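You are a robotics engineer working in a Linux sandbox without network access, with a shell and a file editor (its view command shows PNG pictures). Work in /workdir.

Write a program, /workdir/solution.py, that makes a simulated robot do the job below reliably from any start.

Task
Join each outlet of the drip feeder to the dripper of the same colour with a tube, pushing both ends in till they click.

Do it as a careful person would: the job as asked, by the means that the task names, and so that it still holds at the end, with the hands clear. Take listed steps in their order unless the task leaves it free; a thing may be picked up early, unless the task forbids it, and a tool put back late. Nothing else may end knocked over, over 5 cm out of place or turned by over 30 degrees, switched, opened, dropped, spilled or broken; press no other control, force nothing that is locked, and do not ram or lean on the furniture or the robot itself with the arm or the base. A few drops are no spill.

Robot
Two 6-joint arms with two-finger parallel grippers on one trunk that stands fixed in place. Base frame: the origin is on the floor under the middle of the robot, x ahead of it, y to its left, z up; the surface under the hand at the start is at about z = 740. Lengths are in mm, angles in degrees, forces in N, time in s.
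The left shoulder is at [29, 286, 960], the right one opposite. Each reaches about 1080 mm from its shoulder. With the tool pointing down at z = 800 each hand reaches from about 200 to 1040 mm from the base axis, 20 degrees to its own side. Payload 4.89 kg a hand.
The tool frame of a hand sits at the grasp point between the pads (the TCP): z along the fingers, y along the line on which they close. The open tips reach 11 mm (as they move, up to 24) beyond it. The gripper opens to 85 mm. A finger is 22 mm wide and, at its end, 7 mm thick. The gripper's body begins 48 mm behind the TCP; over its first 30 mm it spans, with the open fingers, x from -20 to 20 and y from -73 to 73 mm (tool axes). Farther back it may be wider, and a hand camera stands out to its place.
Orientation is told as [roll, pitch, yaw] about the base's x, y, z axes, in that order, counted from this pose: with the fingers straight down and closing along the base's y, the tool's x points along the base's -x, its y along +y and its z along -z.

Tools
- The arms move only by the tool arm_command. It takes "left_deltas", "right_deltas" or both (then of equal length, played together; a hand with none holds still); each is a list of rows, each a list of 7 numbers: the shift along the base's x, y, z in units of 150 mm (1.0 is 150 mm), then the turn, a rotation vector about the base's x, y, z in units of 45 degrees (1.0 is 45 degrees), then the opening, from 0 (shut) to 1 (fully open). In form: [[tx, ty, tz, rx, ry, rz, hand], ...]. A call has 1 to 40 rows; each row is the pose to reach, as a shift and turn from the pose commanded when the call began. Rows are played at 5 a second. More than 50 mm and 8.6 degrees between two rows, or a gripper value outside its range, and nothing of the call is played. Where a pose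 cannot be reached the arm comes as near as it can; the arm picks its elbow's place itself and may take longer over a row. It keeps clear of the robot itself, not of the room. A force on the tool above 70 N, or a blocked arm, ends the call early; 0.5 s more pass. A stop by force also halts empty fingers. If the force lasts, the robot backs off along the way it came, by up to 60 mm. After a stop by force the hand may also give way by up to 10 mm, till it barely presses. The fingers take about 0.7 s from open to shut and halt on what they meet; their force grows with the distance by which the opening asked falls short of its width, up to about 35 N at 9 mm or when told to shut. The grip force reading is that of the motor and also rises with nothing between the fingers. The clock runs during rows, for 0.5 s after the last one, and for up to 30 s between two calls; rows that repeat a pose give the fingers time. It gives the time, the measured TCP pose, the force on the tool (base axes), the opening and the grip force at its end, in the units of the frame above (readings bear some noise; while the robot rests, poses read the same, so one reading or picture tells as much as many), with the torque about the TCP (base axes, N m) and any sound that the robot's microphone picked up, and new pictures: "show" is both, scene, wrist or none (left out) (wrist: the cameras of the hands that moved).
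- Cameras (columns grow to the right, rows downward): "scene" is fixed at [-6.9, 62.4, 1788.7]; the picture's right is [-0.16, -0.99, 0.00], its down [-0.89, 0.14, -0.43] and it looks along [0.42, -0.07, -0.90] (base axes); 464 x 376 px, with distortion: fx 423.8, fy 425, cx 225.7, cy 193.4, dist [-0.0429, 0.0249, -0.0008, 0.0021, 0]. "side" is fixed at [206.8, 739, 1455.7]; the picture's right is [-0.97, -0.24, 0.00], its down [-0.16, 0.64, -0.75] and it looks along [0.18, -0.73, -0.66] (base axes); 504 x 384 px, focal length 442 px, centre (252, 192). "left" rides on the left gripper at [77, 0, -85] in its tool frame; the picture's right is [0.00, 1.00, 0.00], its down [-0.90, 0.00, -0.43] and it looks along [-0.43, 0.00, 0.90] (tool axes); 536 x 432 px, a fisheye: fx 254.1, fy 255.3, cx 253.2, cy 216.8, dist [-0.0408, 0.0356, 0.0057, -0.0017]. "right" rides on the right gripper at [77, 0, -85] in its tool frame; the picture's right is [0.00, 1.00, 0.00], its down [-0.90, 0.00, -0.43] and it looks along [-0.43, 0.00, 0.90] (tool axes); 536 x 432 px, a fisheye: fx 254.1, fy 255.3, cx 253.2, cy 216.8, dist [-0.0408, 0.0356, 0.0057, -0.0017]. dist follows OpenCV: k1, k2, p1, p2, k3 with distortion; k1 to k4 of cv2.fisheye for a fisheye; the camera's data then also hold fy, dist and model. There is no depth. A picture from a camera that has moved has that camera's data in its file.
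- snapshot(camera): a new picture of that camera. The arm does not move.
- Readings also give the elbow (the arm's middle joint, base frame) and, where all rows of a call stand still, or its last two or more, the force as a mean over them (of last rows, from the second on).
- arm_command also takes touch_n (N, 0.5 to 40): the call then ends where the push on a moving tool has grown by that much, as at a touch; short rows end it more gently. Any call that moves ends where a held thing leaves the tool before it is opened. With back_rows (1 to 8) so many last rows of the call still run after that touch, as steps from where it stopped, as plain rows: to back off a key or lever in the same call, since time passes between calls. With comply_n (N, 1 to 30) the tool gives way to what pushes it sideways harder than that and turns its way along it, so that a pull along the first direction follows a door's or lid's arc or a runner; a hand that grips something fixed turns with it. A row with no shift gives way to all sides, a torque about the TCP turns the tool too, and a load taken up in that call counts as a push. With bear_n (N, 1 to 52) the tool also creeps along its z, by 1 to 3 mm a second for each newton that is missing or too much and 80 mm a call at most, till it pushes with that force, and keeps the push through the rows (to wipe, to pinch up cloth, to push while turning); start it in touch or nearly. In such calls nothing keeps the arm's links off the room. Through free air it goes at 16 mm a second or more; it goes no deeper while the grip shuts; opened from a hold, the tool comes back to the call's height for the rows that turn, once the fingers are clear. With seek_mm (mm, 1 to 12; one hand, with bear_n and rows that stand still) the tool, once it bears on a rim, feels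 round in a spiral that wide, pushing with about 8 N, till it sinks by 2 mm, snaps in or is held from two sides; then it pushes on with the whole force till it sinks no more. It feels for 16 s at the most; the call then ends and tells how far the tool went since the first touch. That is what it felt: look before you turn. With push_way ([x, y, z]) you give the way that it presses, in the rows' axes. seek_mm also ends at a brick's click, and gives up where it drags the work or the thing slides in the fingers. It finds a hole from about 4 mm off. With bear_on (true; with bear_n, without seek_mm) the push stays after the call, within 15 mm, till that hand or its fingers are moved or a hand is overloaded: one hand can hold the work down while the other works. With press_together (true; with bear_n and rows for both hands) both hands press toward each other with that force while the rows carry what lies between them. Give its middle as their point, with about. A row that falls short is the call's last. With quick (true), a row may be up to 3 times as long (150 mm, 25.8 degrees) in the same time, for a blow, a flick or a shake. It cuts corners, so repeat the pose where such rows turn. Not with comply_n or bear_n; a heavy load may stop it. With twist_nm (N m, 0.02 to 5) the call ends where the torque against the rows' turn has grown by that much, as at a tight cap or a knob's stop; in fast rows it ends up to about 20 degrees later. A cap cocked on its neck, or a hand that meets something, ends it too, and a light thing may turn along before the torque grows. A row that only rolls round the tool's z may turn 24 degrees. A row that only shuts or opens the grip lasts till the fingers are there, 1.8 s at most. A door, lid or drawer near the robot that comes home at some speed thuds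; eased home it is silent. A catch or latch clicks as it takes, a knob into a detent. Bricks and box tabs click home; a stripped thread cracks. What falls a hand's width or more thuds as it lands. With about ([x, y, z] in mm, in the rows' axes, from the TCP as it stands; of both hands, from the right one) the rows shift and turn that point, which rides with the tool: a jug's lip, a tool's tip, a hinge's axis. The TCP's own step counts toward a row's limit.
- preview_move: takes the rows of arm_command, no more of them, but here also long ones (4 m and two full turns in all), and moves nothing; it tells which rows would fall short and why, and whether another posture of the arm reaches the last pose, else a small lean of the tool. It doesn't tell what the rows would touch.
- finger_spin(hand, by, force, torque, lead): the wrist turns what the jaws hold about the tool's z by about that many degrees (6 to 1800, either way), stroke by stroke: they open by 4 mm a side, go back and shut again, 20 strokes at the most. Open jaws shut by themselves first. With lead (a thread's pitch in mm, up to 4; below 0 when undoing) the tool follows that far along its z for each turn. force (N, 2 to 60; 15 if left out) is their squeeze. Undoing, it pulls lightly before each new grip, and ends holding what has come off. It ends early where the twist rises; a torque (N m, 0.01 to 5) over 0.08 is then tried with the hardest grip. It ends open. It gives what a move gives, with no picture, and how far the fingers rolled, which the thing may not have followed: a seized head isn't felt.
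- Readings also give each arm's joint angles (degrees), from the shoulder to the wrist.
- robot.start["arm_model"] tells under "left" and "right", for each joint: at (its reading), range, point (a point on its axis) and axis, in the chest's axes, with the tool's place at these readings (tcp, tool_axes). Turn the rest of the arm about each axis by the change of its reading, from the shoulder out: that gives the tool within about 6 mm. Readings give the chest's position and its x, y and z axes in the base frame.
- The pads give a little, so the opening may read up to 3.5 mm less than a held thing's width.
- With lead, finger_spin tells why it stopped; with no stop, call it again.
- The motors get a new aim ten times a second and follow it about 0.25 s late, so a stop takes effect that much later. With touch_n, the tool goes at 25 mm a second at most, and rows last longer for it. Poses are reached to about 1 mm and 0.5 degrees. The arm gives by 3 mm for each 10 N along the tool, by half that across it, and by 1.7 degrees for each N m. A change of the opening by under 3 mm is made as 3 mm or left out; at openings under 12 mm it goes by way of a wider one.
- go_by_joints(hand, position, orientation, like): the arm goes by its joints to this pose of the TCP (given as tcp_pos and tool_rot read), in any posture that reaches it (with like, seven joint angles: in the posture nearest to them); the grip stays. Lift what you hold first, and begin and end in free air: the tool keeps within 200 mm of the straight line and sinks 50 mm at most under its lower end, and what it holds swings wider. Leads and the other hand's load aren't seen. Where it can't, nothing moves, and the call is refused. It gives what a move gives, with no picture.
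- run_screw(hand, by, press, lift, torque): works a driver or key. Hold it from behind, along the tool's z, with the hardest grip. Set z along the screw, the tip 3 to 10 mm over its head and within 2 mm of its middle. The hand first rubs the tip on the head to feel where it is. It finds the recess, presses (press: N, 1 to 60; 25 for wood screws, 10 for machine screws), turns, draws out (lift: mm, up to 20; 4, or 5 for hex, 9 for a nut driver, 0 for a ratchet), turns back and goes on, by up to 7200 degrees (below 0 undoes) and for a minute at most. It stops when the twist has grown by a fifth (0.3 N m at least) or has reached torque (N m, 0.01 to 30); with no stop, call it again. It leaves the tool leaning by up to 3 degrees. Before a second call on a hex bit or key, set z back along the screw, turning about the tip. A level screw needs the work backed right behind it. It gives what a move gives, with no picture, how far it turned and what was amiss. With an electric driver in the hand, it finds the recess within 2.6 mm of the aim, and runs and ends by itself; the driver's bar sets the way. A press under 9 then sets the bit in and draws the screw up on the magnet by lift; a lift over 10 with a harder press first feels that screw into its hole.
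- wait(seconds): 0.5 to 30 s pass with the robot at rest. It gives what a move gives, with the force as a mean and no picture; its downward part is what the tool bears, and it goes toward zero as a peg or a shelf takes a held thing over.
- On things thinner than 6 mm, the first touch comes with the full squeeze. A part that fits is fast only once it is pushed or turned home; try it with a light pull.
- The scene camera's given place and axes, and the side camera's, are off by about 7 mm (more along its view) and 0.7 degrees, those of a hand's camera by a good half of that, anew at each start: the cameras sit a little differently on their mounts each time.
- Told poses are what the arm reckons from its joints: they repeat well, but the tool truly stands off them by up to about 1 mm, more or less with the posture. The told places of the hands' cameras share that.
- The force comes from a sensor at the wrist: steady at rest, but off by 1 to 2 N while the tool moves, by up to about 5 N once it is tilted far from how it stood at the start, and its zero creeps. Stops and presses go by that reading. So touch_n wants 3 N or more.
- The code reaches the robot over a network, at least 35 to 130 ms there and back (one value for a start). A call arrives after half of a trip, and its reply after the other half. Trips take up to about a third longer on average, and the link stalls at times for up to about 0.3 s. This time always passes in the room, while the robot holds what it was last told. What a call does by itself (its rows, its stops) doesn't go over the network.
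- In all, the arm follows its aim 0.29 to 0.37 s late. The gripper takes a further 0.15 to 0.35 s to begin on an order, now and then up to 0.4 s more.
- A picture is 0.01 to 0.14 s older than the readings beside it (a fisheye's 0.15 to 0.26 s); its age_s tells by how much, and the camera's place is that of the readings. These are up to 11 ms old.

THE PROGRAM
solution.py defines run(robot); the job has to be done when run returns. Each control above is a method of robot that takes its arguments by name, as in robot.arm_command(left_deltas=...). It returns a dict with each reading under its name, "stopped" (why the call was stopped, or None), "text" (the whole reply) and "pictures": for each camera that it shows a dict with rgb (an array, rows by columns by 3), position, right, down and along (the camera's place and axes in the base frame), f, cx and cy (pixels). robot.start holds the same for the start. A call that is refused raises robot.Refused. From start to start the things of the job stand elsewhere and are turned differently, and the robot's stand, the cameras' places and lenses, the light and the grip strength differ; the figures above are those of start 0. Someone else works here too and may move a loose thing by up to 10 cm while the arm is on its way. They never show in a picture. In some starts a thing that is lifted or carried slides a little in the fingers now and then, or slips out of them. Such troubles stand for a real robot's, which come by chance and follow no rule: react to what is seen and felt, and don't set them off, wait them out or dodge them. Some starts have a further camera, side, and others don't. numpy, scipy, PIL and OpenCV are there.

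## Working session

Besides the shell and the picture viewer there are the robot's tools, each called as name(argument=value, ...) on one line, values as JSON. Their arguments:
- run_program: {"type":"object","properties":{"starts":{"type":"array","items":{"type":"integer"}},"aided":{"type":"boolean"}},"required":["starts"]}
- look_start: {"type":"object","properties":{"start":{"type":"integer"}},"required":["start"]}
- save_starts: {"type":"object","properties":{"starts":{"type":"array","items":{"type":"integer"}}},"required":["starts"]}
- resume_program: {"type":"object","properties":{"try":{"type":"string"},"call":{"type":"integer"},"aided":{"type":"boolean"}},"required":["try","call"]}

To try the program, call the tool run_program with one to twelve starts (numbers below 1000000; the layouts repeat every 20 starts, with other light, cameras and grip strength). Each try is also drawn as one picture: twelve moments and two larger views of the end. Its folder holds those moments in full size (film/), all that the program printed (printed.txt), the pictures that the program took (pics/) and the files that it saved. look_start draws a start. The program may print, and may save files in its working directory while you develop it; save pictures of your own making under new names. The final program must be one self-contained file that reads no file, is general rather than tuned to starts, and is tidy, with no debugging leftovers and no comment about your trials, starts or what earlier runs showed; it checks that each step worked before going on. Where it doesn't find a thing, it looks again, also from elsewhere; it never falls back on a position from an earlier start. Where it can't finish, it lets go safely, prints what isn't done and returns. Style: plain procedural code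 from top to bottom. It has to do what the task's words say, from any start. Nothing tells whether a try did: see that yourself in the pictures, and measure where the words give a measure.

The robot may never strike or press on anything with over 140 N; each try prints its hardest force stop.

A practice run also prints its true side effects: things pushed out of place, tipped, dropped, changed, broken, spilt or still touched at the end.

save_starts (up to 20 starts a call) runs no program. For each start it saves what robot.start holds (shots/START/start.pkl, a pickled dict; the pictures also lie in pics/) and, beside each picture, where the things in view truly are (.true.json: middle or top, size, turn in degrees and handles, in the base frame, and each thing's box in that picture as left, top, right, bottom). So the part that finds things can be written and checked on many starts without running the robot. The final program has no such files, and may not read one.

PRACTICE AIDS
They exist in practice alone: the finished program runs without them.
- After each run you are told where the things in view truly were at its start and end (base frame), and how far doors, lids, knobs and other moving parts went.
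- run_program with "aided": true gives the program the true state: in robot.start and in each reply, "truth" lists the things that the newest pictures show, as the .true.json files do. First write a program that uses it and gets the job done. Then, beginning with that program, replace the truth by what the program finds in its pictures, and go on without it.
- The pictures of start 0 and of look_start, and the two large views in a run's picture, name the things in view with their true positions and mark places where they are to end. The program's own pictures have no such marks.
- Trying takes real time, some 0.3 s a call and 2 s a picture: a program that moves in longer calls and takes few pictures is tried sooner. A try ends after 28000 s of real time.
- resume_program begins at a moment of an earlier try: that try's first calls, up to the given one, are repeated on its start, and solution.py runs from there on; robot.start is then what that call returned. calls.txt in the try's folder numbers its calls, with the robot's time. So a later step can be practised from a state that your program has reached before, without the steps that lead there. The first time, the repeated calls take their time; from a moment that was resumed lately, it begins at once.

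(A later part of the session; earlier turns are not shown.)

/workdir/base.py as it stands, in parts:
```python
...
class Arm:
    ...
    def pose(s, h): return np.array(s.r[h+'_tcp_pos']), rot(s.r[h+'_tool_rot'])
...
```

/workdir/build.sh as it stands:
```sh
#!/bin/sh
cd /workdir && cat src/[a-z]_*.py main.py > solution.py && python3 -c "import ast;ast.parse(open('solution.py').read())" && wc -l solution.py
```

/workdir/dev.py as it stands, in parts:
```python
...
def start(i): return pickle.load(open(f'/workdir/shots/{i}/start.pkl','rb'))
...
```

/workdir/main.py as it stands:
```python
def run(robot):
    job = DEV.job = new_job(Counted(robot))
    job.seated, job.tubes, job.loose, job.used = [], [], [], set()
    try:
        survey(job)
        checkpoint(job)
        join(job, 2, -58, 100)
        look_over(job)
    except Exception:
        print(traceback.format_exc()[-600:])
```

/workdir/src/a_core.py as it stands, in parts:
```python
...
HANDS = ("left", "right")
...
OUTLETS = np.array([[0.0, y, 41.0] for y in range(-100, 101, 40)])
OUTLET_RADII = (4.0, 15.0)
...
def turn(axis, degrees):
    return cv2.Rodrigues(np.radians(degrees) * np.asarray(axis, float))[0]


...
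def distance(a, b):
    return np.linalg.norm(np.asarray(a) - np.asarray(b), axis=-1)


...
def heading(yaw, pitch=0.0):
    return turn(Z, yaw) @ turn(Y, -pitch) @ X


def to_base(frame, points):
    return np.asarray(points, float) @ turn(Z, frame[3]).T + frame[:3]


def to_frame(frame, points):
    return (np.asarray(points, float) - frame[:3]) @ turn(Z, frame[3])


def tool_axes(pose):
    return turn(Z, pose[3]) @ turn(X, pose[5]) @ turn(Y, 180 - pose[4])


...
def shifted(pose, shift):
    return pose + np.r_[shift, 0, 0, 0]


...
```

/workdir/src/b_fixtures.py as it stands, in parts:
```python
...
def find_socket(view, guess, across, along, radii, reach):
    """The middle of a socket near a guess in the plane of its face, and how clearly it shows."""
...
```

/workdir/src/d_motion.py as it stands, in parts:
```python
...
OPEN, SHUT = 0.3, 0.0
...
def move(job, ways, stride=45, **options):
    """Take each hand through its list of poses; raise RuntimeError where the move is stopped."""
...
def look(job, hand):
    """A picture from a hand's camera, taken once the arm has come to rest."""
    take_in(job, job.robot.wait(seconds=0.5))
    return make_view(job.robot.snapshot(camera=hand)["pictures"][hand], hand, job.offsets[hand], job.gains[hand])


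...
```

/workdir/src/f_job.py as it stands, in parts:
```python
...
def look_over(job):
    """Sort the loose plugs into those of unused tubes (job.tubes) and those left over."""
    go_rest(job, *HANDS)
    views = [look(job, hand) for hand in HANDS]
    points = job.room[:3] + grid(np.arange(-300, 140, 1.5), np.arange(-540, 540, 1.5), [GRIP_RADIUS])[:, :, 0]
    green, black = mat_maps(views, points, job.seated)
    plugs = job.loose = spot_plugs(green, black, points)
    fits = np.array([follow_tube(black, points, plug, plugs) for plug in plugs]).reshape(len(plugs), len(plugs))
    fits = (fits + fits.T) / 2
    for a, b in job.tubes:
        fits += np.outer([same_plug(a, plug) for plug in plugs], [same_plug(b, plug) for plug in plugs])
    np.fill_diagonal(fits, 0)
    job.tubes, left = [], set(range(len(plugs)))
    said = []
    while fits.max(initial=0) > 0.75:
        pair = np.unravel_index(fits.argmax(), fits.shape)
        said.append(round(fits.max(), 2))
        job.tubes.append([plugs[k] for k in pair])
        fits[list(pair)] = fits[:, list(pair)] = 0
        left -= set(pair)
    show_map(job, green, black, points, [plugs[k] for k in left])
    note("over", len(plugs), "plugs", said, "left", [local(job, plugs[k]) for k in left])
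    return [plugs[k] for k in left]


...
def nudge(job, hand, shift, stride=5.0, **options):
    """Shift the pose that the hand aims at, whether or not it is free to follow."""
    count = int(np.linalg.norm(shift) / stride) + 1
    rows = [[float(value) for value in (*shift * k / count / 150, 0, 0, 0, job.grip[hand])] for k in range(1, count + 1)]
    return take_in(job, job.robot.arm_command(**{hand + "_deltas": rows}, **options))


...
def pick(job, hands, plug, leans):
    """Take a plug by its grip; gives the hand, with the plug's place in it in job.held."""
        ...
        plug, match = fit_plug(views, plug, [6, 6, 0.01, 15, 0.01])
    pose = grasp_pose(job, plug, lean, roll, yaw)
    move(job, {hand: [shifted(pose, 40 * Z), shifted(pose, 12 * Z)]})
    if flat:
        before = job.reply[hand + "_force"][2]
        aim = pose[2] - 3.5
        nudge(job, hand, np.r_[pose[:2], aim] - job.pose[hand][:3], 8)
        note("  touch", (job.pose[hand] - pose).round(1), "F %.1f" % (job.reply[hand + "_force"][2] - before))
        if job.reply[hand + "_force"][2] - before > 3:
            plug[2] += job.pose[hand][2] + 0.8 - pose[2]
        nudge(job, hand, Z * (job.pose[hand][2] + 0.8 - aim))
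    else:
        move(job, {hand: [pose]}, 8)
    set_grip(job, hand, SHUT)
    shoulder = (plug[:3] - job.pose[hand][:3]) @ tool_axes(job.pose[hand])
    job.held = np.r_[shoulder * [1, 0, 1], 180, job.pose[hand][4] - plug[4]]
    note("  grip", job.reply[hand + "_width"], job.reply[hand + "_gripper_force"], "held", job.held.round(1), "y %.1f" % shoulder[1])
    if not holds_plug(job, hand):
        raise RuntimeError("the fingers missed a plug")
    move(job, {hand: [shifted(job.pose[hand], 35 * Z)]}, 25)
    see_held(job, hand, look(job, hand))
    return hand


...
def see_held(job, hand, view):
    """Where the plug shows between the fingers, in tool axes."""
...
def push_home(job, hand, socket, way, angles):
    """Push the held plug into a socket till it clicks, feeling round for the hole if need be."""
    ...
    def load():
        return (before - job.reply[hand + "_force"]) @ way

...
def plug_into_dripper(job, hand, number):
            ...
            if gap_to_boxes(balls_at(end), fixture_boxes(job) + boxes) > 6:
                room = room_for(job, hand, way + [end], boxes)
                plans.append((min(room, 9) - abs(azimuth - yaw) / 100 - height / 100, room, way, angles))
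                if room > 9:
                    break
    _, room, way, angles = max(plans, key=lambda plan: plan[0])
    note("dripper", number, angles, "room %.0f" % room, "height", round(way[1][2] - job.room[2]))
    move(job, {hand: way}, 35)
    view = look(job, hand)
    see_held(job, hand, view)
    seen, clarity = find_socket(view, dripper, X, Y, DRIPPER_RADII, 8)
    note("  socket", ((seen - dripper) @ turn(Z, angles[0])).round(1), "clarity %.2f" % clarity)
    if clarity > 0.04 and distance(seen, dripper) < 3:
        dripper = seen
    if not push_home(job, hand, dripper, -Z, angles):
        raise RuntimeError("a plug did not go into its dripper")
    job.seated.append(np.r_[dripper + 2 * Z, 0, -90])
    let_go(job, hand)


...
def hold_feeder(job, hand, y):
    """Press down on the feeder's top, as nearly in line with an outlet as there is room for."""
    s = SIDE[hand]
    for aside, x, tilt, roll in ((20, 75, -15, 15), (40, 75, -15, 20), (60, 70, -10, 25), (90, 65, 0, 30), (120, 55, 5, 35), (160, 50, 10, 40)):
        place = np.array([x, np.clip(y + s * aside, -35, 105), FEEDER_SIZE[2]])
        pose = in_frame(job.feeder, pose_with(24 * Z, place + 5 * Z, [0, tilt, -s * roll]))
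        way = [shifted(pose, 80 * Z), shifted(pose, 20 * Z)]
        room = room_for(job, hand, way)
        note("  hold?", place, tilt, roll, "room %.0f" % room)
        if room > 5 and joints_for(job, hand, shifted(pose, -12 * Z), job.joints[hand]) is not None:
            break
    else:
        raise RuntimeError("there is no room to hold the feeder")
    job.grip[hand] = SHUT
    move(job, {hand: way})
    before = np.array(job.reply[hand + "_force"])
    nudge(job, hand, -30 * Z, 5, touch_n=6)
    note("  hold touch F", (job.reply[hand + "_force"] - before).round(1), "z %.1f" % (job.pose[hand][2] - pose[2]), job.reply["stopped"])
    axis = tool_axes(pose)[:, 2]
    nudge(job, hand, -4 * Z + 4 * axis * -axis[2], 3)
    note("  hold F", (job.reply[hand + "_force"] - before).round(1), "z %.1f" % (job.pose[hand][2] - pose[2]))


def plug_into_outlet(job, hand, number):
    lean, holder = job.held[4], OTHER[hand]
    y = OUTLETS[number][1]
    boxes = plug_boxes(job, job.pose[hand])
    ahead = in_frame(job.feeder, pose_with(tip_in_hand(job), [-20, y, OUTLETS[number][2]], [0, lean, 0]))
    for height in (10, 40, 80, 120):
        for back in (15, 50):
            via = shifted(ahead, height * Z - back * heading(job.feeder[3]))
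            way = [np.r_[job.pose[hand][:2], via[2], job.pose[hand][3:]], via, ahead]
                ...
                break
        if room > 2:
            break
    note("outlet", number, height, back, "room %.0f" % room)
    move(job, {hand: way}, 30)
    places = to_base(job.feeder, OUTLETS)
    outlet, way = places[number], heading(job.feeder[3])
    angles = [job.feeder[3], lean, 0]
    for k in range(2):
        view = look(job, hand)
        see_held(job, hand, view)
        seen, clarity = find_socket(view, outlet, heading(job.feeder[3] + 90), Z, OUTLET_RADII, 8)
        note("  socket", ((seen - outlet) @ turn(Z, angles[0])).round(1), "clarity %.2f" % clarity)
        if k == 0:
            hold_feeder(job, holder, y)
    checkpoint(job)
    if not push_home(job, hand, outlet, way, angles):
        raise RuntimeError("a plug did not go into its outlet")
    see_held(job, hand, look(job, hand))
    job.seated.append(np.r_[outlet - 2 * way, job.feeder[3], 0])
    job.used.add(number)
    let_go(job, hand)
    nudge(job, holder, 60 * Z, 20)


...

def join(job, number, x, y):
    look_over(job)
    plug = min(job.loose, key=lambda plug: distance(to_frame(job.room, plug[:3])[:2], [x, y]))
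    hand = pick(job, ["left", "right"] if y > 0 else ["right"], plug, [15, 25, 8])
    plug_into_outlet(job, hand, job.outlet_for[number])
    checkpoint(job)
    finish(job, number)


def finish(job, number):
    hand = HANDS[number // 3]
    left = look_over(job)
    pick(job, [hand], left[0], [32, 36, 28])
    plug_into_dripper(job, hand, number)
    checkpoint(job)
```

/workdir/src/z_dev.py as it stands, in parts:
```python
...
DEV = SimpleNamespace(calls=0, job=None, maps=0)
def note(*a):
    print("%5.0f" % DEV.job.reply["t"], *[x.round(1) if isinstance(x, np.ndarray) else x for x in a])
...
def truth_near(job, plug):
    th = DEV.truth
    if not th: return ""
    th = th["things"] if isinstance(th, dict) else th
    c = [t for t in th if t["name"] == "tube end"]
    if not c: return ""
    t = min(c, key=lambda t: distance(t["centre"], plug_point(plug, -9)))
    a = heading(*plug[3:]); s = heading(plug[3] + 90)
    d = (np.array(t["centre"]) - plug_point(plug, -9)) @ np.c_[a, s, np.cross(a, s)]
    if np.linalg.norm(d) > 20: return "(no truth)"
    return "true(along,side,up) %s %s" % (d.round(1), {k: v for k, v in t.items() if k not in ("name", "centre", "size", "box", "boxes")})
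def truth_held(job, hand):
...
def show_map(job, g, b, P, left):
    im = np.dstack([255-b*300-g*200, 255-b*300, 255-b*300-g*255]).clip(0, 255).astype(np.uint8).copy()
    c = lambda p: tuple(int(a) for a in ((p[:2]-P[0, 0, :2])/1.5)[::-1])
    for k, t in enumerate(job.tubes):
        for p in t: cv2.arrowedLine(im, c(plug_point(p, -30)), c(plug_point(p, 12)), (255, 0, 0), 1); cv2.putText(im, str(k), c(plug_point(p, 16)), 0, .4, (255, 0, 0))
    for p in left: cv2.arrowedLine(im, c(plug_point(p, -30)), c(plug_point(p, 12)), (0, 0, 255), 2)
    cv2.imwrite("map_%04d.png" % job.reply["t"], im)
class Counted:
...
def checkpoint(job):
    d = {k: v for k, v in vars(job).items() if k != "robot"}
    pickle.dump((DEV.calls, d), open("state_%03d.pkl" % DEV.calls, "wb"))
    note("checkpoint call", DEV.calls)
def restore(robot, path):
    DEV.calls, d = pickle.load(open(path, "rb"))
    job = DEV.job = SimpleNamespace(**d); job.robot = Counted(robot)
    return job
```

View /workdir/runs/009_start0/film.png

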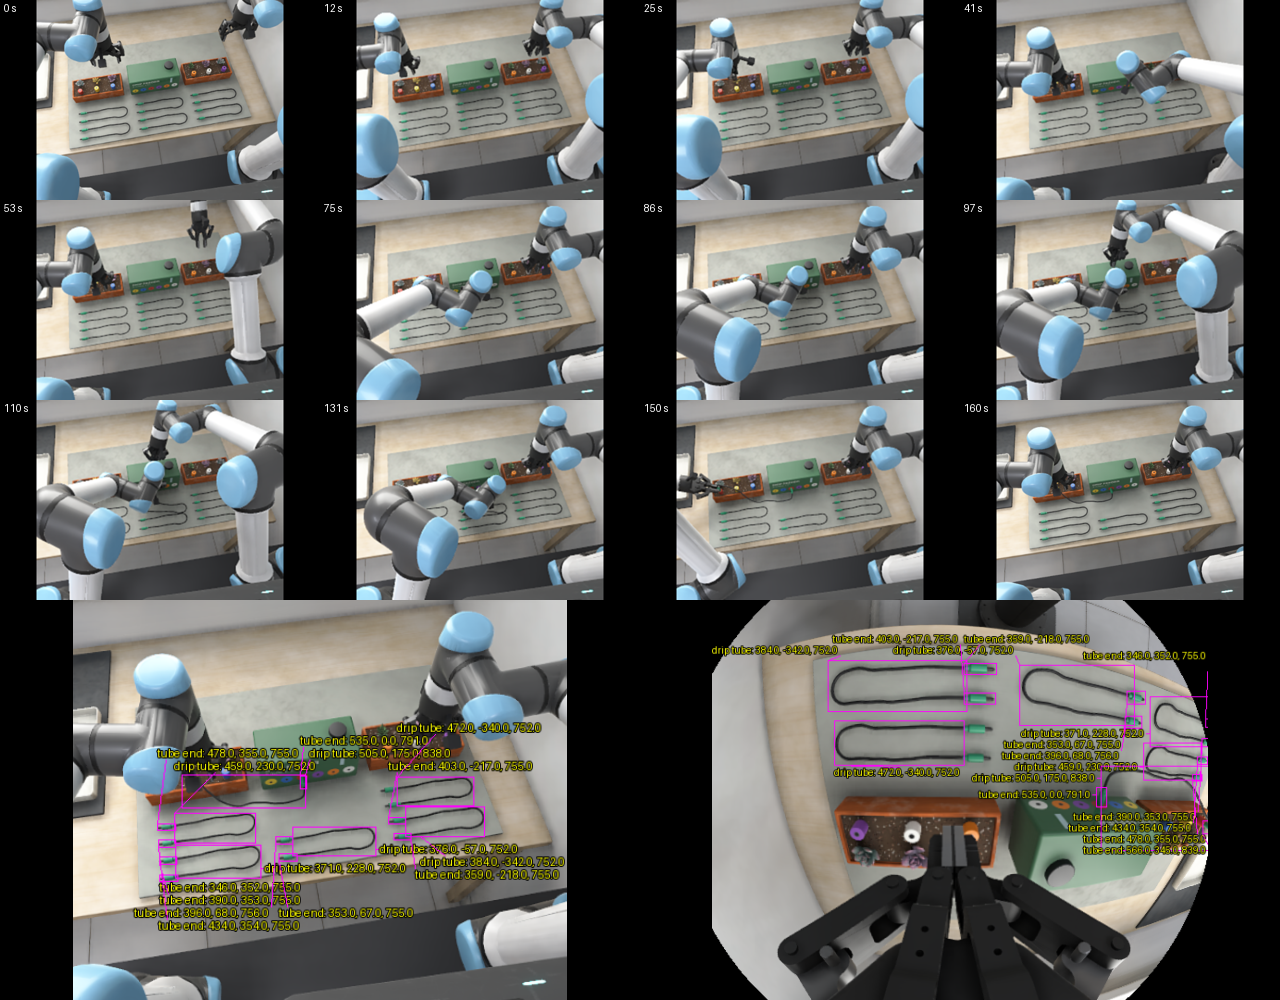

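```bash
cd /workdir && python3 - <<'E'
p='src/z_dev.py'; s=open(p).read()
a=s.index('def restore')
s=s[:a]+'''def restore(robot):
    import glob
    for path in sorted(glob.glob("/workdir/runs/*/state_*.pkl"), reverse=True):
        calls, d = pickle.load(open(path, "rb"))
        r = d["reply"]
        if abs(r["t"] - robot.start["t"]) < 3 and all(distance(r[h + "_tcp_pos"], robot.start[h + "_tcp_pos"]) < 0.8 for h in HANDS):
            DEV.calls = calls
            job = DEV.job = SimpleNamespace(**d); job.robot = Counted(robot)
            note("restored", path)
            return job
    raise SystemExit("no state")
'''
open(p,'w').write(s)
p='src/f_job.py'; s=open(p).read()
a=s.index('def join(job'); b=s.index('def finish')
s=s[:a]+'''def join(job, number):
    look_over(job)
    outlet = to_base(job.feeder, OUTLETS[job.outlet_for[number]])
    plug = min((plug for tube in job.tubes for plug in tube), key=lambda plug: distance(plug[:3], outlet) + 0.3 * distance(plug[:3], job.drippers[number]))
    hands = HANDS if to_frame(job.feeder, plug[:3])[1] > 0 else HANDS[::-1]
    hand = pick(job, hands, plug, [15, 25, 8])
    plug_into_outlet(job, hand, job.outlet_for[number])
    checkpoint(job)
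    finish(job, number)


'''+s[b:]
s=s.replace('''    checkpoint(job)
    if not push_home(job, hand, outlet''','''    if not push_home(job, hand, outlet''').replace('''    see_held(job, hand, look(job, hand))
    job.seated.append(np.r_[outlet''','''    job.seated.append(np.r_[outlet''')
s=s.replace("said.append(round(fits.max(), 2))","said.append(float(round(fits.max(), 2)))")
s=s.replace('''        note("  hold?", place, tilt, roll, "room %.0f" % room)\n''','')
s=s.replace('''"z %.1f" % (job.pose[hand][2] - pose[2]), job.reply["stopped"])''','''"z %.1f" % (job.pose[hand][2] - pose[2]), place, tilt, roll, "room %.0f" % room)''')
open(p,'w').write(s)
p='src/z_dev.py'; s=open(p).read()
s=s.replace('''return "true(along,side,up) %s %s" % (d.round(1), {k: v for k, v in t.items() if k not in ("name", "centre", "size", "box", "boxes")})''','''return "TRUE %s tilt %s" % (d.round(1), t.get("tilt"))''')
open(p,'w').write(s)
open('main.py','w').write('''def run(robot):
    job = restore(robot)
    try:
        for number in ((5, 4, 3, 0, 1) if job.feeder[0] < 600 else (0, 5, 4, 1, 3)):
            join(job, number)
        look_over(job)
    except Exception:
        print(traceback.format_exc()[-600:])
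''')
E
./build.sh
```

```text
1070 solution.py
```

resume_program(try="009_start0", call=109, aided=true)

```text
start 0: the program ran to its end; ended at 297 s after 101 calls; force stops 0; side effects: dr pump is still touched; dr tube2 b is still touched; dr tube5 is still touched; picture: runs/010_start0/film.png
truly, at the start (base frame, mm): drip tube middle [371.0, 228.0, 752.0]; tube end middle [346.0, 352.0, 755.0], turned 42.0 degrees; tube end middle [390.0, 353.0, 755.0], turned 33.0 degrees; drip tube middle [377.0, -57.0, 752.0]; tube end middle [352.0, 67.0, 755.0], turned 42.0 degrees; tube end middle [396.0, 68.0, 755.0], turned 33.0 degrees; drip tube middle [384.0, -342.0, 752.0]; tube end middle [359.0, -218.0, 755.0], turned 42.0 degrees; tube end middle [403.0, -217.0, 755.0], turned 33.0 degrees; drip tube middle [459.0, 230.0, 752.0]; tube end middle [434.0, 354.0, 755.0], turned 42.0 degrees; tube end middle [478.0, 355.0, 755.0], turned 33.0 degrees; drip tube middle [465.0, -55.0, 752.0]; tube end middle [440.0, 69.0, 755.0], turned 42.0 degrees; tube end middle [484.0, 70.0, 755.0], turned 33.0 degrees; drip tube middle [472.0, -340.0, 752.0]
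truly, at the end (base frame, mm): drip tube middle [371.0, 228.0, 752.0]; tube end middle [346.0, 352.0, 755.0], turned 26.0 degrees; tube end middle [390.0, 353.0, 755.0], turned 23.0 degrees; drip tube middle [375.0, -58.0, 752.0]; tube end middle [353.0, 68.0, 756.0], turned 33.0 degrees; tube end middle [408.0, 66.0, 756.0], turned 46.0 degrees; drip tube middle [376.0, -157.0, 760.0]; tube end middle [307.0, -20.0, 747.0], turned 4.0 degrees; tube end middle [540.0, -122.0, 790.0], turned -71.0 degrees; drip tube middle [459.0, 230.0, 752.0]; tube end middle [434.0, 354.0, 755.0], turned 26.0 degrees; tube end middle [478.0, 355.0, 755.0], turned 23.0 degrees; drip tube middle [507.0, 173.0, 838.0]; tube end middle [566.0, 345.0, 839.0], turned -93.0 degrees; tube end middle [537.0, -2.0, 791.0], turned 93.0 degrees; drip tube middle [566.0, -226.0, 822.0]
6, 46.5, 4.6, 79.4, -5.7] match 0.89 (no truth)
  223   touch [ 1.  -0.   2.2  0.1  0.2  0.3] F 15.0
  226   grip 12.9 34.7 held [-10.1   0.   31.1 180.   31.8] y 0.3
  228   seen held [ 1.9  1.2  3.  -0.9  2.1] match 0.63 (no truth)
  228 dripper 5 [85, np.float64(-58.19952006765772), 0] room 11 height 165
  235   seen held [ 4.4  0.8  6.7 -0.3 11.3] match 0.58 (no truth)
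  235   socket [-1.3  0.9  0. ] clarity 0.65
  239   probe 0 0 depth 0.2 over 0.3 side -0.6 F 18.8 1.1 1.6 None None
  243   probe 2.5 0 depth 3.7 over 3.5 side -0.9 F 6.5 1.7 -1.0 None None
  245   push 13 depth 7.6 over 3.3 side -1.0 F 14.8 1.2 -0.3 None None
  246   push 16 depth 11.9 over 3.4 side -1.0 F 12.1 0.9 -1.0 snap None
  247   eased depth 11.8 over 3.6 side -0.9 F -0.1 1.6 -3.2 None None
  250 checkpoint call 176
  256 over 8 plugs [1.95, 1.94, 1.93, 0.95] left []
  256 pick [-162.4, -184.4, 6.5, 96.0, 0.0] ('right', 25, 10, np.float64(97.5))
  266   fit [-162.3, -183.6, 4.2, 96.2, -4.5] match 0.93 TRUE [-0.5  0.8  0.9] tilt 90
  270   touch [ 0.6 -0.1 -1.9  0.   0.3 -0. ] F 9.0
  272   grip 12.9 34.4 held [-10.4  -0.   30.4 180.   25.1] y -0.6
  274   seen held [ 0.1  0.9  1.1 -0.4  3.8] match 0.85 TRUE [ 0.8  0.9 -0.2] tilt 90
  274 outlet 0 10 15 room 34
  280   seen held [ 0.1  1.6 -0.3 -2.4  1.9] match 0.88 TRUE [ 0.5  0.5 -0.8] tilt 90
  280   socket [ 0.   0.7 -0. ] clarity 0.56
  285   hold touch F [-0.5  0.6  1. ] z -2.2 [ 75. -35. 120.] -15 15 room 15
  286   hold F [-1.   3.8 14.6] z -2.5
  287   seen held [ 0.1  1.6  0.  -2.4  2.1] match 0.87 TRUE [-0.5  0.6 -0.8] tilt 90
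  287   socket [0.  0.7 0. ] clarity 0.49
  291   probe 0 0 depth 3.3 over -0.6 side 0.4 F 6.0 0.7 -0.5 None None
  293   push 13 depth 6.9 over -1.1 side 0.5 F 17.1 1.9 -0.3 None None
  294   push 16 depth 9.9 over -1.6 side -0.5 F 15.4 -1.0 -3.8 None None
  295   push 19 depth 11.7 over -1.9 side -1.0 F 20.3 2.4 -6.4 None None
  296   push 22 depth 14.3 over -2.1 side -1.5 F 20.4 2.1 -5.1 None None
  297   eased depth 14.3 over -1.5 side -1.5 F -0.6 -2.1 -4.7 None None
Traceback (most recent call last):
  File "solution.py", line 1067, in run
    join(job, number)
    ~~~~^^^^^^^^^^^^^
  File "solution.py", line 997, in join
    plug_into_outlet(job, hand, job.outlet_for[number])
    ~~~~~~~~~~~~~~~~^^^^^^^^^^^^^^^^^^^^^^^^^^^^^^^^^^^
  File "solution.py", line 982, in plug_into_outlet
    raise RuntimeError("a plug did not go into its outlet")
RuntimeError: a plug did not go into its outlet
```

```bash
cd /workdir; head -24 runs/010_start0/printed.txt | cut -c1-200; ls runs/010_start0 runs/010_start0/film; python3 - <<'E'
import cv2,glob,numpy as np
fs=sorted(glob.glob('runs/010_start0/map_*.png'))
cv2.imwrite('v/maps.png',np.vstack([cv2.imread(f) for f in fs]))
E
```

```text
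  154 restored /workdir/runs/009_start0/state_109.pkl
  160 over 10 plugs [1.96, 1.95, 1.94, 1.94, 1.94] left []
  160 pick [-58.9, -185.5, 6.5, 88.5, 0.0] ('right', 15, 0, np.float64(90.0))
  171   fit [-58.2, -184.9, 4.7, 88.6, -4.4] match 0.92 (no truth)
  175   touch [ 0.5  0.6 -1.4 -0.3 -0.1  0. ] F 5.6
  177   grip 13.3 35.5 held [-12.4   0.   24.1 180.   15. ] y 0.7
  179   seen held [ 0.   1.2  0.7 -0.9  3. ] match 0.86 (no truth)
  179 outlet 2 10 15 room 11
  185   seen held [-0.4  1.3 -1.  -2.  -0.1] match 0.89 (no truth)
  185   socket [-0.   0.7  0.1] clarity 0.30
  190   hold touch F [ 0.4 -0.5  0.8] z -2.2 [ 75.   0. 120.] -15 15 room 17
  191   hold F [-0.3  2.7 13.9] z -2.5
  192   seen held [-0.5  1.2 -0.4 -1.7  0.8] match 0.85 (no truth)
  192   socket [-0.   0.8  0.2] clarity 0.26
  196   probe 0 0 depth 4.5 over 0.0 side -0.0 F 2.6 1.3 0.1 None None
  198   push 13 depth 7.4 over -0.4 side 0.1 F 15.8 4.9 -0.8 None None
  199   push 16 depth 11.3 over -0.5 side 0.1 F 12.5 2.6 -0.7 snap None
  200   eased depth 11.3 over -0.3 side 0.1 F -1.4 -0.1 0.2 None None
  204 checkpoint call 144
  209 over 9 plugs [1.95, 1.93, 1.93, 0.95] left [[-124.9, 45.7, 6.5, 81.0, 0.0]]
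  209 pick [-124.9, 45.7, 6.5, 81.0, 0.0] ('right', 32, 0, np.float64(82.5))
  219   fit [-123.6, 46.5, 4.6, 79.4, -5.7] match 0.89 (no truth)
  223   touch [ 1.  -0.   2.2  0.1  0.2  0.3] F 15.0
  226   grip 12.9 34.7 held [-10.1   0.   31.1 180.   31.8] y 0.3
runs/010_start0:
calls.txt
film
film.png
map_0160.png
map_0209.png
map_0255.png
pics
printed.txt
solution.py
state_144.pkl
state_176.pkl

runs/010_start0/film:
00_0s.png
01_18s.png
02_36s.png
03_64s.png
04_86s.png
05_103s.png
06_124s.png
07_150s.png
08_177s.png
09_221s.png
10_263s.png
11_297s.png
```

View /workdir/runs/010_start0/film.png

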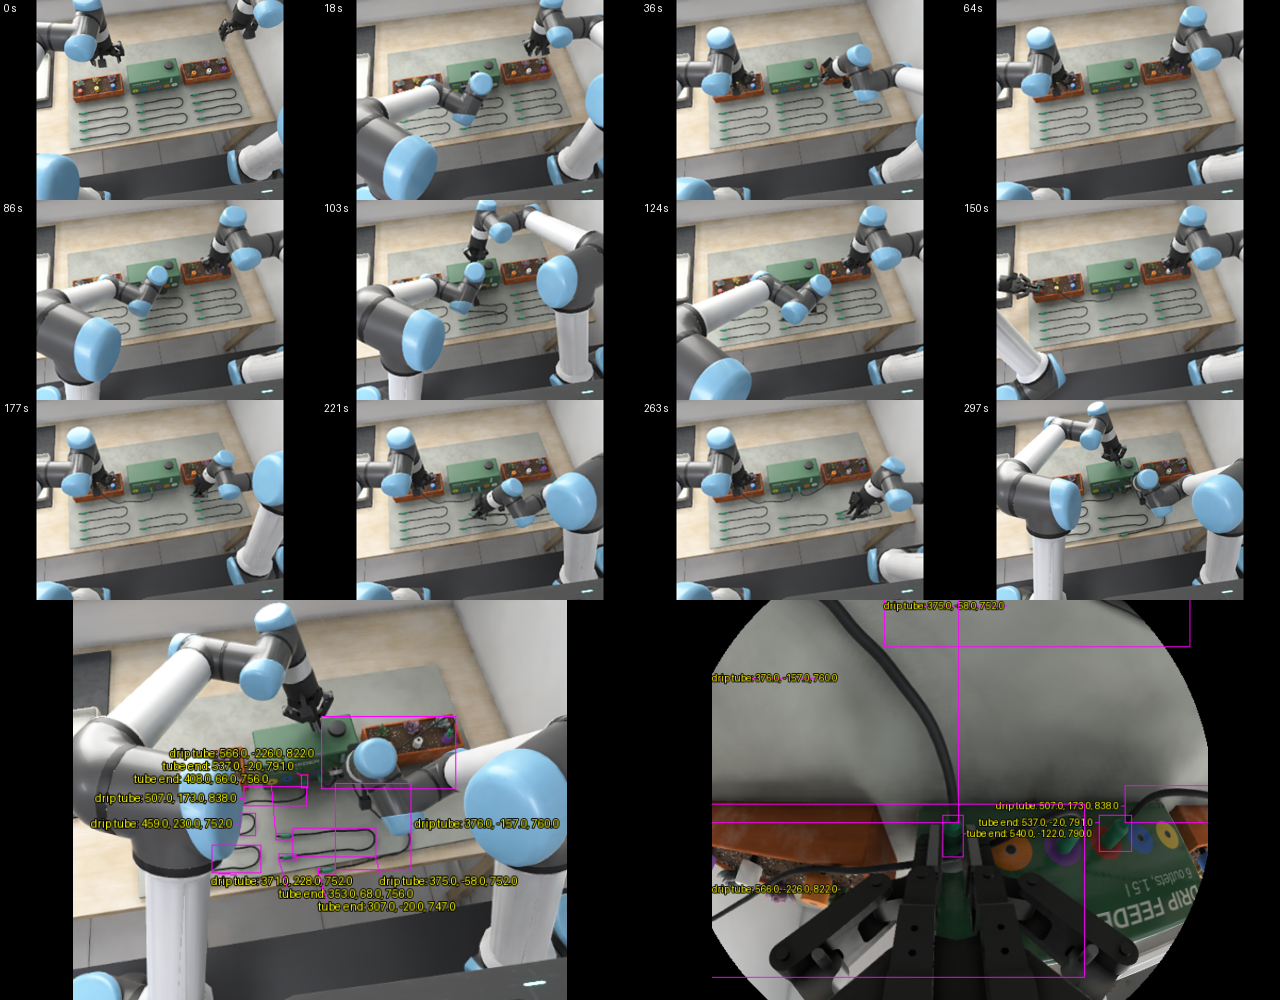

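View /workdir/v/maps.png

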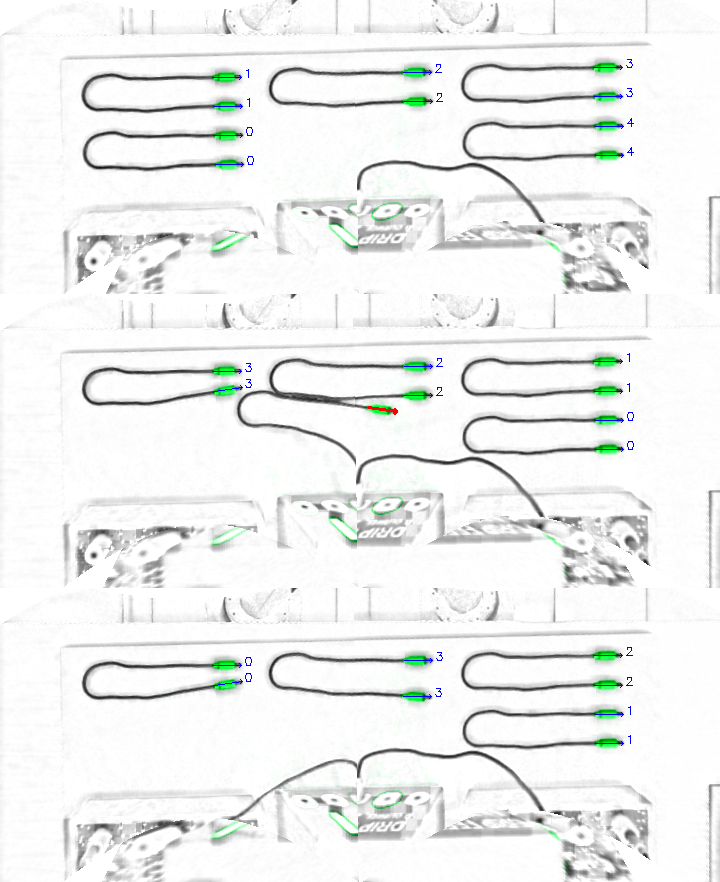

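```bash
cd /workdir && ls runs/010_start0/pics | grep png | tail -8 | tr '\n' ' '; python3 - <<'E'
import cv2,glob,numpy as np
im=cv2.imread('runs/010_start0/film/11_297s.png'); print(im.shape)
h,w=im.shape[:2]
c=im[int(h*.25):int(h*.85),int(w*.2):int(w*.95)]
c=cv2.resize(c,None,fx=900/c.shape[1],fy=900/c.shape[1],interpolation=cv2.INTER_CUBIC)
cv2.imwrite('v/a.png',c)
E
```

```text
196_right.png 211_left.png 213_right.png 217_right.png 220_right.png 227_right.png 231_right.png 236_right.png (400, 640, 3)
```

View /workdir/v/a.png

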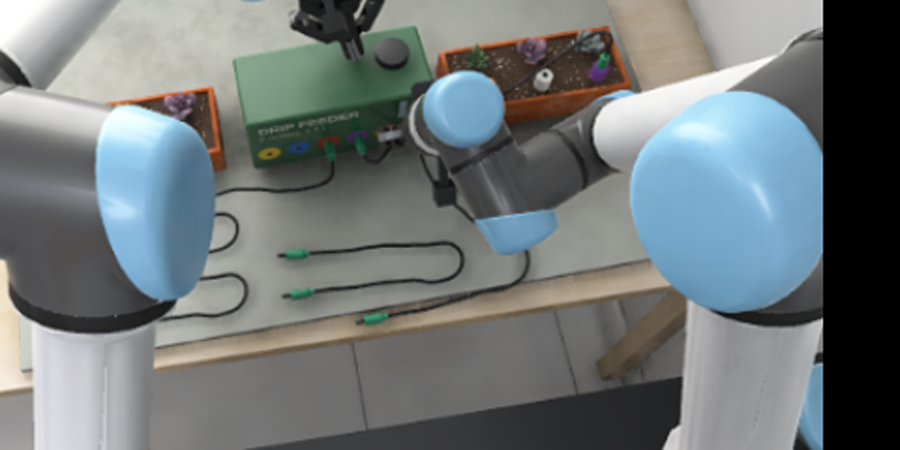

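```bash
cd /workdir && python3 - <<'E'
p='src/f_job.py'; s=open(p).read()
a=s.index('def join(job'); b=s.index('def finish')
s=s[:a]+'''def join(job, number, x, y, hands):
    look_over(job)
    plug = min((plug for tube in job.tubes for plug in tube), key=lambda plug: distance(to_frame(job.room, plug[:3])[:2], [x, y]))
    hand = pick(job, hands, plug, [15, 25, 8])
    plug_into_outlet(job, hand, job.outlet_for[number])
    checkpoint(job)
    finish(job, number)


'''+s[b:]
a=s.index('    job.grip[hand] = SHUT\n    move(job, {hand: way})'); b=s.index('def plug_into_outlet')
s=s[:a]+'''    job.grip[hand] = SHUT
    move(job, {hand: way})
    before = np.array(job.reply[hand + "_force"])
    nudge(job, hand, -20 * Z, 5, touch_n=6)
    axis = tool_axes(pose)[:, 2]
    for _ in range(2):
        missing = 40 - (job.reply[hand + "_force"] - before)[2]
        nudge(job, hand, 0.15 * missing * (axis * -axis[2] - Z), 6)
    note("  hold F", (job.reply[hand + "_force"] - before).round(1), "z %.1f" % (job.pose[hand][2] - pose[2]), place, tilt, roll, "room %.0f" % room)


'''+s[b:]
s=s.replace("way = [shifted(pose, 80 * Z), shifted(pose, 20 * Z)]","way = [shifted(pose, 80 * Z), shifted(pose, 10 * Z)]")
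s=s.replace("np.clip(y + s * aside, -35, 105)","np.clip(y + s * aside, -42, 105)")
s=s.replace("        if room > 5 and joints_for","        if room > 3 and joints_for")
s=s.replace('''        if job.reply[hand + "_force"][2] - before > 3:
            plug[2] += job.pose[hand][2] + 0.8 - pose[2]
''','''        if job.reply[hand + "_force"][2] - before > 3 and job.pose[hand][2] < pose[2] + 0.5:
            plug[2] += job.pose[hand][2] + 0.8 - pose[2]
''')
s=s.replace('''    for k in range(2):
        view = look(job, hand)
        see_held(job, hand, view)
        seen, clarity = find_socket(view, outlet, heading(job.feeder[3] + 90), Z, OUTLET_RADII, 8)
        note("  socket", ((seen - outlet) @ turn(Z, angles[0])).round(1), "clarity %.2f" % clarity)
        if k == 0:
            hold_feeder(job, holder, y)
''','''    view = look(job, hand)
    see_held(job, hand, view)
    seen, clarity = find_socket(view, outlet, heading(job.feeder[3] + 90), Z, OUTLET_RADII, 8)
    note("  socket", ((seen - outlet) @ turn(Z, angles[0])).round(1), "clarity %.2f" % clarity)
    hold_feeder(job, holder, y)
''')
s=s.replace('''    job.seated.append(np.r_[outlet - 2 * way''','''    note("  holder", job.reply[holder + "_force"])
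    job.seated.append(np.r_[outlet - 2 * way''')
s=s.replace('''    show_map(job, green''','''    job.robot.snapshot(camera="side" if "side" in job.cameras else "scene")
    show_map(job, green''').replace('''    job.robot.snapshot(camera="side" if "side" in job.cameras else "scene")\n''','''    job.robot.snapshot(camera="scene")\n''')
open(p,'w').write(s)
open('main.py','w').write('''L, R = ["left"], ["right"]
def run(robot):
    job = restore(robot)
    S = [(4, -58, -186, R), (3, -190, -186, R), (5, -190, 100, L), (1, -58, 385, L), (0, -190, 385, L)]
    T = [(0, -190, 100, L), (4, -58, -186, R), (3, -190, -186, R), (1, -58, 385, L), (5, -190, 385, L)]
    try:
        for spec in (S if job.feeder[0] < 600 else T):
            join(job, *spec)
        look_over(job)
    except Exception:
        print(traceback.format_exc()[-400:])
''')
E
./build.sh
```

```text
1072 solution.py
```

resume_program(try="009_start0", call=109)

```text
start 0: the program ran to its end; ended at 256 s after 69 calls; force stops 0; side effects: none; picture: runs/011_start0/film.png
truly, at the start (base frame, mm): drip tube middle [371.0, 228.0, 752.0]; tube end middle [346.0, 352.0, 755.0], turned 42.0 degrees; tube end middle [390.0, 353.0, 755.0], turned 33.0 degrees; drip tube middle [377.0, -57.0, 752.0]; tube end middle [352.0, 67.0, 755.0], turned 42.0 degrees; tube end middle [396.0, 68.0, 755.0], turned 33.0 degrees; drip tube middle [384.0, -342.0, 752.0]; tube end middle [359.0, -218.0, 755.0], turned 42.0 degrees; tube end middle [403.0, -217.0, 755.0], turned 33.0 degrees; drip tube middle [459.0, 230.0, 752.0]; tube end middle [434.0, 354.0, 755.0], turned 42.0 degrees; tube end middle [478.0, 355.0, 755.0], turned 33.0 degrees; drip tube middle [465.0, -55.0, 752.0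]; tube end middle [440.0, 69.0, 755.0], turned 42.0 degrees; tube end middle [484.0, 70.0, 755.0], turned 33.0 degrees; drip tube middle [472.0, -340.0, 752.0]
truly, at the end (base frame, mm): drip tube middle [371.0, 228.0, 752.0]; tube end middle [346.0, 352.0, 755.0], turned 40.0 degrees; tube end middle [390.0, 353.0, 755.0], turned 32.0 degrees; drip tube middle [377.0, -57.0, 752.0]; tube end middle [353.0, 67.0, 756.0], turned 27.0 degrees; tube end middle [395.0, 68.0, 756.0], turned 14.0 degrees; drip tube middle [380.0, -341.0, 752.0]; tube end middle [359.0, -218.0, 756.0], turned 44.0 degrees; tube end middle [384.0, -216.0, 756.0], turned 84.0 degrees; drip tube middle [459.0, 230.0, 752.0]; tube end middle [434.0, 354.0, 755.0], turned 40.0 degrees; tube end middle [478.0, 355.0, 755.0], turned 32.0 degrees; drip tube middle [505.0, 175.0, 838.0]; tube end middle [566.0, 345.0, 839.0], turned -93.0 degrees; tube end middle [535.0, 0.0, 791.0], turned 91.0 degrees; drip tube middle [494.0, -252.0, 823.0]
  154 restored /workdir/runs/009_start0/state_109.pkl
  160 over 10 plugs [1.95, 1.95, 1.95, 1.95, 1.94] left []
  160 pick [-58.9, -185.5, 6.5, 88.5, 0.0] ('right', 15, 0, np.float64(90.0))
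  170   fit [-58.4, -185.0, 4.5, 88.6, -5.3] match 0.92 
  174   touch [ 0.4 -0.2 -1.3  0.1  0.   0. ] F 6.8
  176   grip 12.9 35.2 held [-13.2  -0.   24.3 180.   15. ] y -0.4
  178   seen held [ 0.7  1.2  0.3 -0.7  4.7] match 0.81 
  178 outlet 0 10 15 room 32
  184   seen held [ 0.1  1.9 -0.6 -2.4  1.5] match 0.88 
  184   socket [ 0.  1. -0.] clarity 0.72
  191   hold F [-6.5  7.6 32. ] z -2.6 [ 75. -42. 120.] -15 15 room 3
  194   probe 0 0 depth 4.5 over 0.3 side 0.2 F 3.8 2.4 -0.9 None None
  196   push 13 depth 10.7 over 0.1 side 0.1 F 7.8 3.1 -0.9 snap None
  197   eased depth 10.9 over 0.2 side 0.0 F -1.1 -0.7 -0.6 None None
  197   holder [-5.6, 8.1, 32.9]
  202 checkpoint call 143
  207 over 9 plugs [1.94, 1.94, 1.94, 0.94] left [[-134.6, -36.6, 6.5, 81.0, 0.0]]
  207 pick [-134.6, -36.6, 6.5, 81.0, 0.0] ('right', 32, 0, np.float64(82.5))
  219   fit [-133.4, -36.2, 4.7, 81.2, -5.5] match 0.88 
  222   touch [-0.3 -0.5 -1.4  0.1  0.2  0. ] F 5.4
  225   grip 12.9 34.9 held [ -8.5   0.   32.6 180.   32.2] y 0.2
  228   seen held [-0.9  1.   0.1 -1.1  5.2] match 0.77 
  228 dripper 4 [70, np.float64(-57.799883783942875), 0] room 9 height 165
  236   seen held [ 3.8  1.1  4.6 -1.2 19.9] match 0.78 
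  236   socket [-1.5  0.4  0. ] clarity 1.09
  240   probe 0 0 depth 4.6 over 0.4 side -0.7 F 5.5 -0.6 0.4 None None
  242   push 13 depth 10.7 over 0.5 side -0.4 F 8.5 -0.5 1.1 snap None
  242   eased depth 10.7 over 0.7 side -0.3 F 1.4 -0.2 0.2 None None
  245 checkpoint call 172
  251 over 8 plugs [1.95, 1.94, 1.94, 1.93] left []
  251 pick [-189.5, -185.1, 6.5, 88.5, 0.0] None
Traceback (most recent call last):
  File "solution.py", line 1069, in run
    join(job, *spec)
    ~~~~^^^^^^^^^^^^
  File "solution.py", line 995, in join
    hand = pick(job, hands, plug, [15, 25, 8])
  File "solution.py", line 797, in pick
    raise RuntimeError("there is no room to take a plug")
RuntimeError: there is no room to take a plug
```

resume_program(try="009_start2", call=106)

```text
start 2: the program ran to its end; ended at 350 s after 143 calls; force stops 0; side effects: none; picture: runs/012_start2/film.png
truly, at the start (base frame, mm): drip tube middle [467.0, 89.0, 752.0]; tube end middle [450.0, 214.0, 755.0], turned 38.0 degrees; tube end middle [494.0, 213.0, 755.0], turned 30.0 degrees; drip tube middle [455.0, -196.0, 752.0]; tube end middle [439.0, -70.0, 755.0], turned 38.0 degrees; tube end middle [483.0, -72.0, 755.0], turned 30.0 degrees; drip tube middle [444.0, -481.0, 752.0]; tube end middle [427.0, -355.0, 755.0], turned 38.0 degrees; tube end middle [471.0, -357.0, 755.0], turned 30.0 degrees; drip tube middle [555.0, 85.0, 752.0]; tube end middle [538.0, 211.0, 755.0], turned 38.0 degrees; tube end middle [582.0, 209.0, 755.0], turned 30.0 degrees; drip tube middle [543.0, -199.0, 752.0]; tube end middle [527.0, -74.0, 755.0], turned 38.0 degrees; tube end middle [571.0, -76.0, 755.0], turned 30.0 degrees; drip tube middle [532.0, -484.0,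 752.0]
truly, at the end (base frame, mm): drip tube middle [467.0, 89.0, 752.0]; tube end middle [450.0, 214.0, 756.0], turned 17.0 degrees; tube end middle [494.0, 213.0, 756.0], turned 18.0 degrees; drip tube middle [566.0, -21.0, 853.0]; tube end middle [619.0, -109.0, 791.0], turned 121.0 degrees; tube end middle [663.0, 34.0, 839.0], turned -129.0 degrees; drip tube middle [441.0, -479.0, 752.0]; tube end middle [428.0, -355.0, 756.0], turned 34.0 degrees; tube end middle [452.0, -354.0, 756.0], turned 27.0 degrees; drip tube middle [555.0, 86.0, 752.0]; tube end middle [538.0, 211.0, 756.0], turned 17.0 degrees; tube end middle [582.0, 209.0, 756.0], turned 21.0 degrees; drip tube middle [601.0, 29.0, 830.0]; tube end middle [669.0, 194.0, 839.0], turned -91.0 degrees; tube end middle [617.0, -149.0, 791.0], turned 84.0 degrees; drip tube middle [605.0, -409.0, 804.0]
 -2.6 side 0.2 F 11.8 -0.5 1.7 None None
  243   push 16 depth 13.1 over -2.5 side -0.2 F 8.5 -0.7 2.3 snap None
  244   eased depth 13.1 over -2.5 side -0.2 F -2.3 0.6 0.4 None None
  246 checkpoint call 177
  252 over 8 plugs [1.96, 1.95, 1.89, 1.88] left []
  252 pick [-57.8, -184.7, 6.5, 92.1, 0.0] ('right', 15, 0, np.float64(90.0))
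  262   fit [-57.7, -184.5, 4.1, 89.3, -4.3] match 0.93 
  265   touch [ 0.5 -0.4 -1.8 -0.1  0.2  0. ] F 4.0
  268   grip 12.7 41.7 held [-13.3   0.   24.6 180.   15.2] y 0.5
  270   seen held [-0.4 -0.6  0.9  0.9  5.2] match 0.81 
  270 outlet 0 10 15 room 32
  275   seen held [-1.6  0.1  1.4 -1.3  2.1] match 0.88 
  275   socket [-0.   0.1  0.3] clarity 0.83
  282   hold F [-4.6 11.6 28.3] z -2.6 [ 70. -40. 120.] -10 25 room 5
  286   probe 0 0 depth 4.7 over -1.6 side -0.2 F 6.1 1.3 0.1 None None
  288   push 13 depth 6.7 over -1.9 side 0.0 F 21.6 3.3 0.1 None None
  289   push 16 depth 8.1 over -2.0 side -0.2 F 24.7 4.8 -2.5 None None
  290   push 19 depth 13.5 over -1.4 side -0.4 F 19.7 5.0 -4.3 snap None
  291   eased depth 13.4 over -1.2 side -0.4 F 1.9 1.0 -1.9 None None
  291   holder [-2.3, 10.8, 27.5]
  295 checkpoint call 213
  300 over 7 plugs [1.89, 1.88, 0.95] left [[-139.8, -36.2, 6.5, 84.6, 0.0]]
  300 pick [-139.8, -36.2, 6.5, 84.6, 0.0] ('right', 32, 0, np.float64(82.5))
  312   fit [-138.5, -35.7, 4.2, 82.2, -4.8] match 0.90 
  316   touch [ 0.1 -0.2 -1.7  0.3  0.   0.1] F 2.6
  318   grip 12.7 41.9 held [-10.1  -0.   29.2 180.   31.9] y -0.1
  321   seen held [ 0.4 -0.5  2.   0.2  3.3] match 0.67 
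  321 dripper 4 [100, np.float64(-58.09991560057826), 0] room 10 height 163
  330   seen held [ 3.6 -0.9  6.2 -0.2 15.5] match 0.70 
  330   socket [-0.5 -0.3  0. ] clarity 1.39
  334   probe 0 0 depth 4.7 over 0.5 side 0.2 F 3.5 1.4 1.1 None None
  336   push 13 depth 6.9 over 0.5 side 0.1 F 15.9 2.4 4.5 None None
  337   push 16 depth 11.2 over 0.5 side 0.3 F 11.1 2.4 3.1 snap None
  338   eased depth 11.2 over 0.5 side 0.4 F 2.2 2.3 0.8 None None
  341 checkpoint call 243
  347 over 6 plugs [1.95, 1.9, 1.87] left []
  347 pick [-189.9, -185.0, 6.5, 92.1, 0.0] None
Traceback (most recent call last):
  File "solution.py", line 1069, in run
    join(job, *spec)
    ~~~~^^^^^^^^^^^^
  File "solution.py", line 995, in join
    hand = pick(job, hands, plug, [15, 25, 8])
  File "solution.py", line 797, in pick
    raise RuntimeError("there is no room to take a plug")
RuntimeError: there is no room to take a plug
```

```bash
cd /workdir; head -36 runs/012_start2/printed.txt | cut -c1-150; python3 - <<'E'
import cv2,glob,numpy as np
rows=[]
for r in ('011_start0','012_start2'):
    ms=sorted(glob.glob(f'runs/{r}/map_*.png')); ss=sorted(glob.glob(f'runs/{r}/pics/*_scene.png'))[-len(ms):]
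    for m,s in list(zip(ms,ss))[1:]:
        m=cv2.imread(m)[::-1,::-1]; s=cv2.imread(s)[110:300,40:440]
        s=cv2.resize(s,None,fx=m.shape[0]/s.shape[0],fy=m.shape[0]/s.shape[0],interpolation=cv2.INTER_CUBIC)
        rows.append(np.hstack([m,s]))
cv2.imwrite('v/maps.png',np.vstack(rows))
E
```

```text
  148 restored /workdir/runs/009_start2/state_106.pkl
  156 over 10 plugs [1.96, 1.95, 1.93, 1.89, 1.87] left []
  156 pick [-189.8, 100.2, 6.5, 92.1, 0.0] ('left', 15, 0, np.float64(90.0))
  167   fit [-189.5, 102.3, 4.1, 89.1, -5.6] match 0.91 
  170   touch [-0.5  0.5 -1.7  0.2  0.4 -0.2] F 4.7
  172   grip 12.7 41.9 held [-12.2  -0.   24.7 180.   15.3] y -0.3
  175   seen held [-1.   0.3  0.7 -0.7  5.8] match 0.87 
  175 outlet 4 10 15 room 11
  180   seen held [-0.3  0.8 -2.  -0.4 -2.8] match 0.83 
  180   socket [0.  0.6 0.2] clarity 0.23
  188   hold F [-5.6 -7.4 32.7] z -2.7 [ 75.  40. 120.] -15 15 room 7
  192   probe 0 0 depth 4.3 over -0.2 side 0.2 F 4.5 1.4 0.3 None None
  193   push 13 depth 8.3 over -0.1 side -0.2 F 12.7 2.3 3.4 None None
  194   push 16 depth 12.8 over -0.0 side -0.1 F 8.3 1.3 1.5 snap None
  195   eased depth 12.9 over 0.0 side -0.1 F -2.0 0.6 0.1 None None
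  195   holder [-6.8, -7.6, 33.4]
  199 checkpoint call 141
  204 over 9 plugs [1.95, 1.95, 1.9, 1.88] left [[-82.3, 153.2, 6.5, 77.1, 0.0]]
  204 pick [-82.3, 153.2, 6.5, 77.1, 0.0] ('left', 32, 0, np.float64(75.0))
  214   fit [-80.4, 155.1, 5.9, 73.6, -3.7] match 0.87 
  217   touch [ 0.7 -0.2 -1.6 -0.1 -0.1 -0.1] F 4.4
  220   grip 12.7 42.1 held [ -9.5   0.   30.3 180.   31.8] y 1.0
  222   seen held [-0.4  0.5 -0.6 -1.5  3.9] match 0.82 
  222 dripper 0 [55, np.float64(-58.19987128143228), 0] room 10 height 164
  229   seen held [ 3.  -0.4  1.4  2.  14.9] match 0.77 
  229   socket [ 0.5 -0.1  0. ] clarity 0.61
  233   probe 0 0 depth 1.8 over 0.0 side -0.3 F 10.8 -0.5 2.1 None None
  236   probe 2.5 0 depth 1.5 over 2.5 side -0.7 F 10.5 -0.3 1.7 None None
  240   probe -2.5 0 depth 4.2 over -2.8 side -0.1 F 4.3 -1.0 0.6 None None
  242   push 13 depth 8.5 over -2.6 side 0.2 F 11.8 -0.5 1.7 None None
  243   push 16 depth 13.1 over -2.5 side -0.2 F 8.5 -0.7 2.3 snap None
  244   eased depth 13.1 over -2.5 side -0.2 F -2.3 0.6 0.4 None None
  246 checkpoint call 177
  252 over 8 plugs [1.96, 1.95, 1.89, 1.88] left []
  252 pick [-57.8, -184.7, 6.5, 92.1, 0.0] ('right', 15, 0, np.float64(90.0))
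  262   fit [-57.7, -184.5, 4.1, 89.3, -4.3] match 0.93 
```

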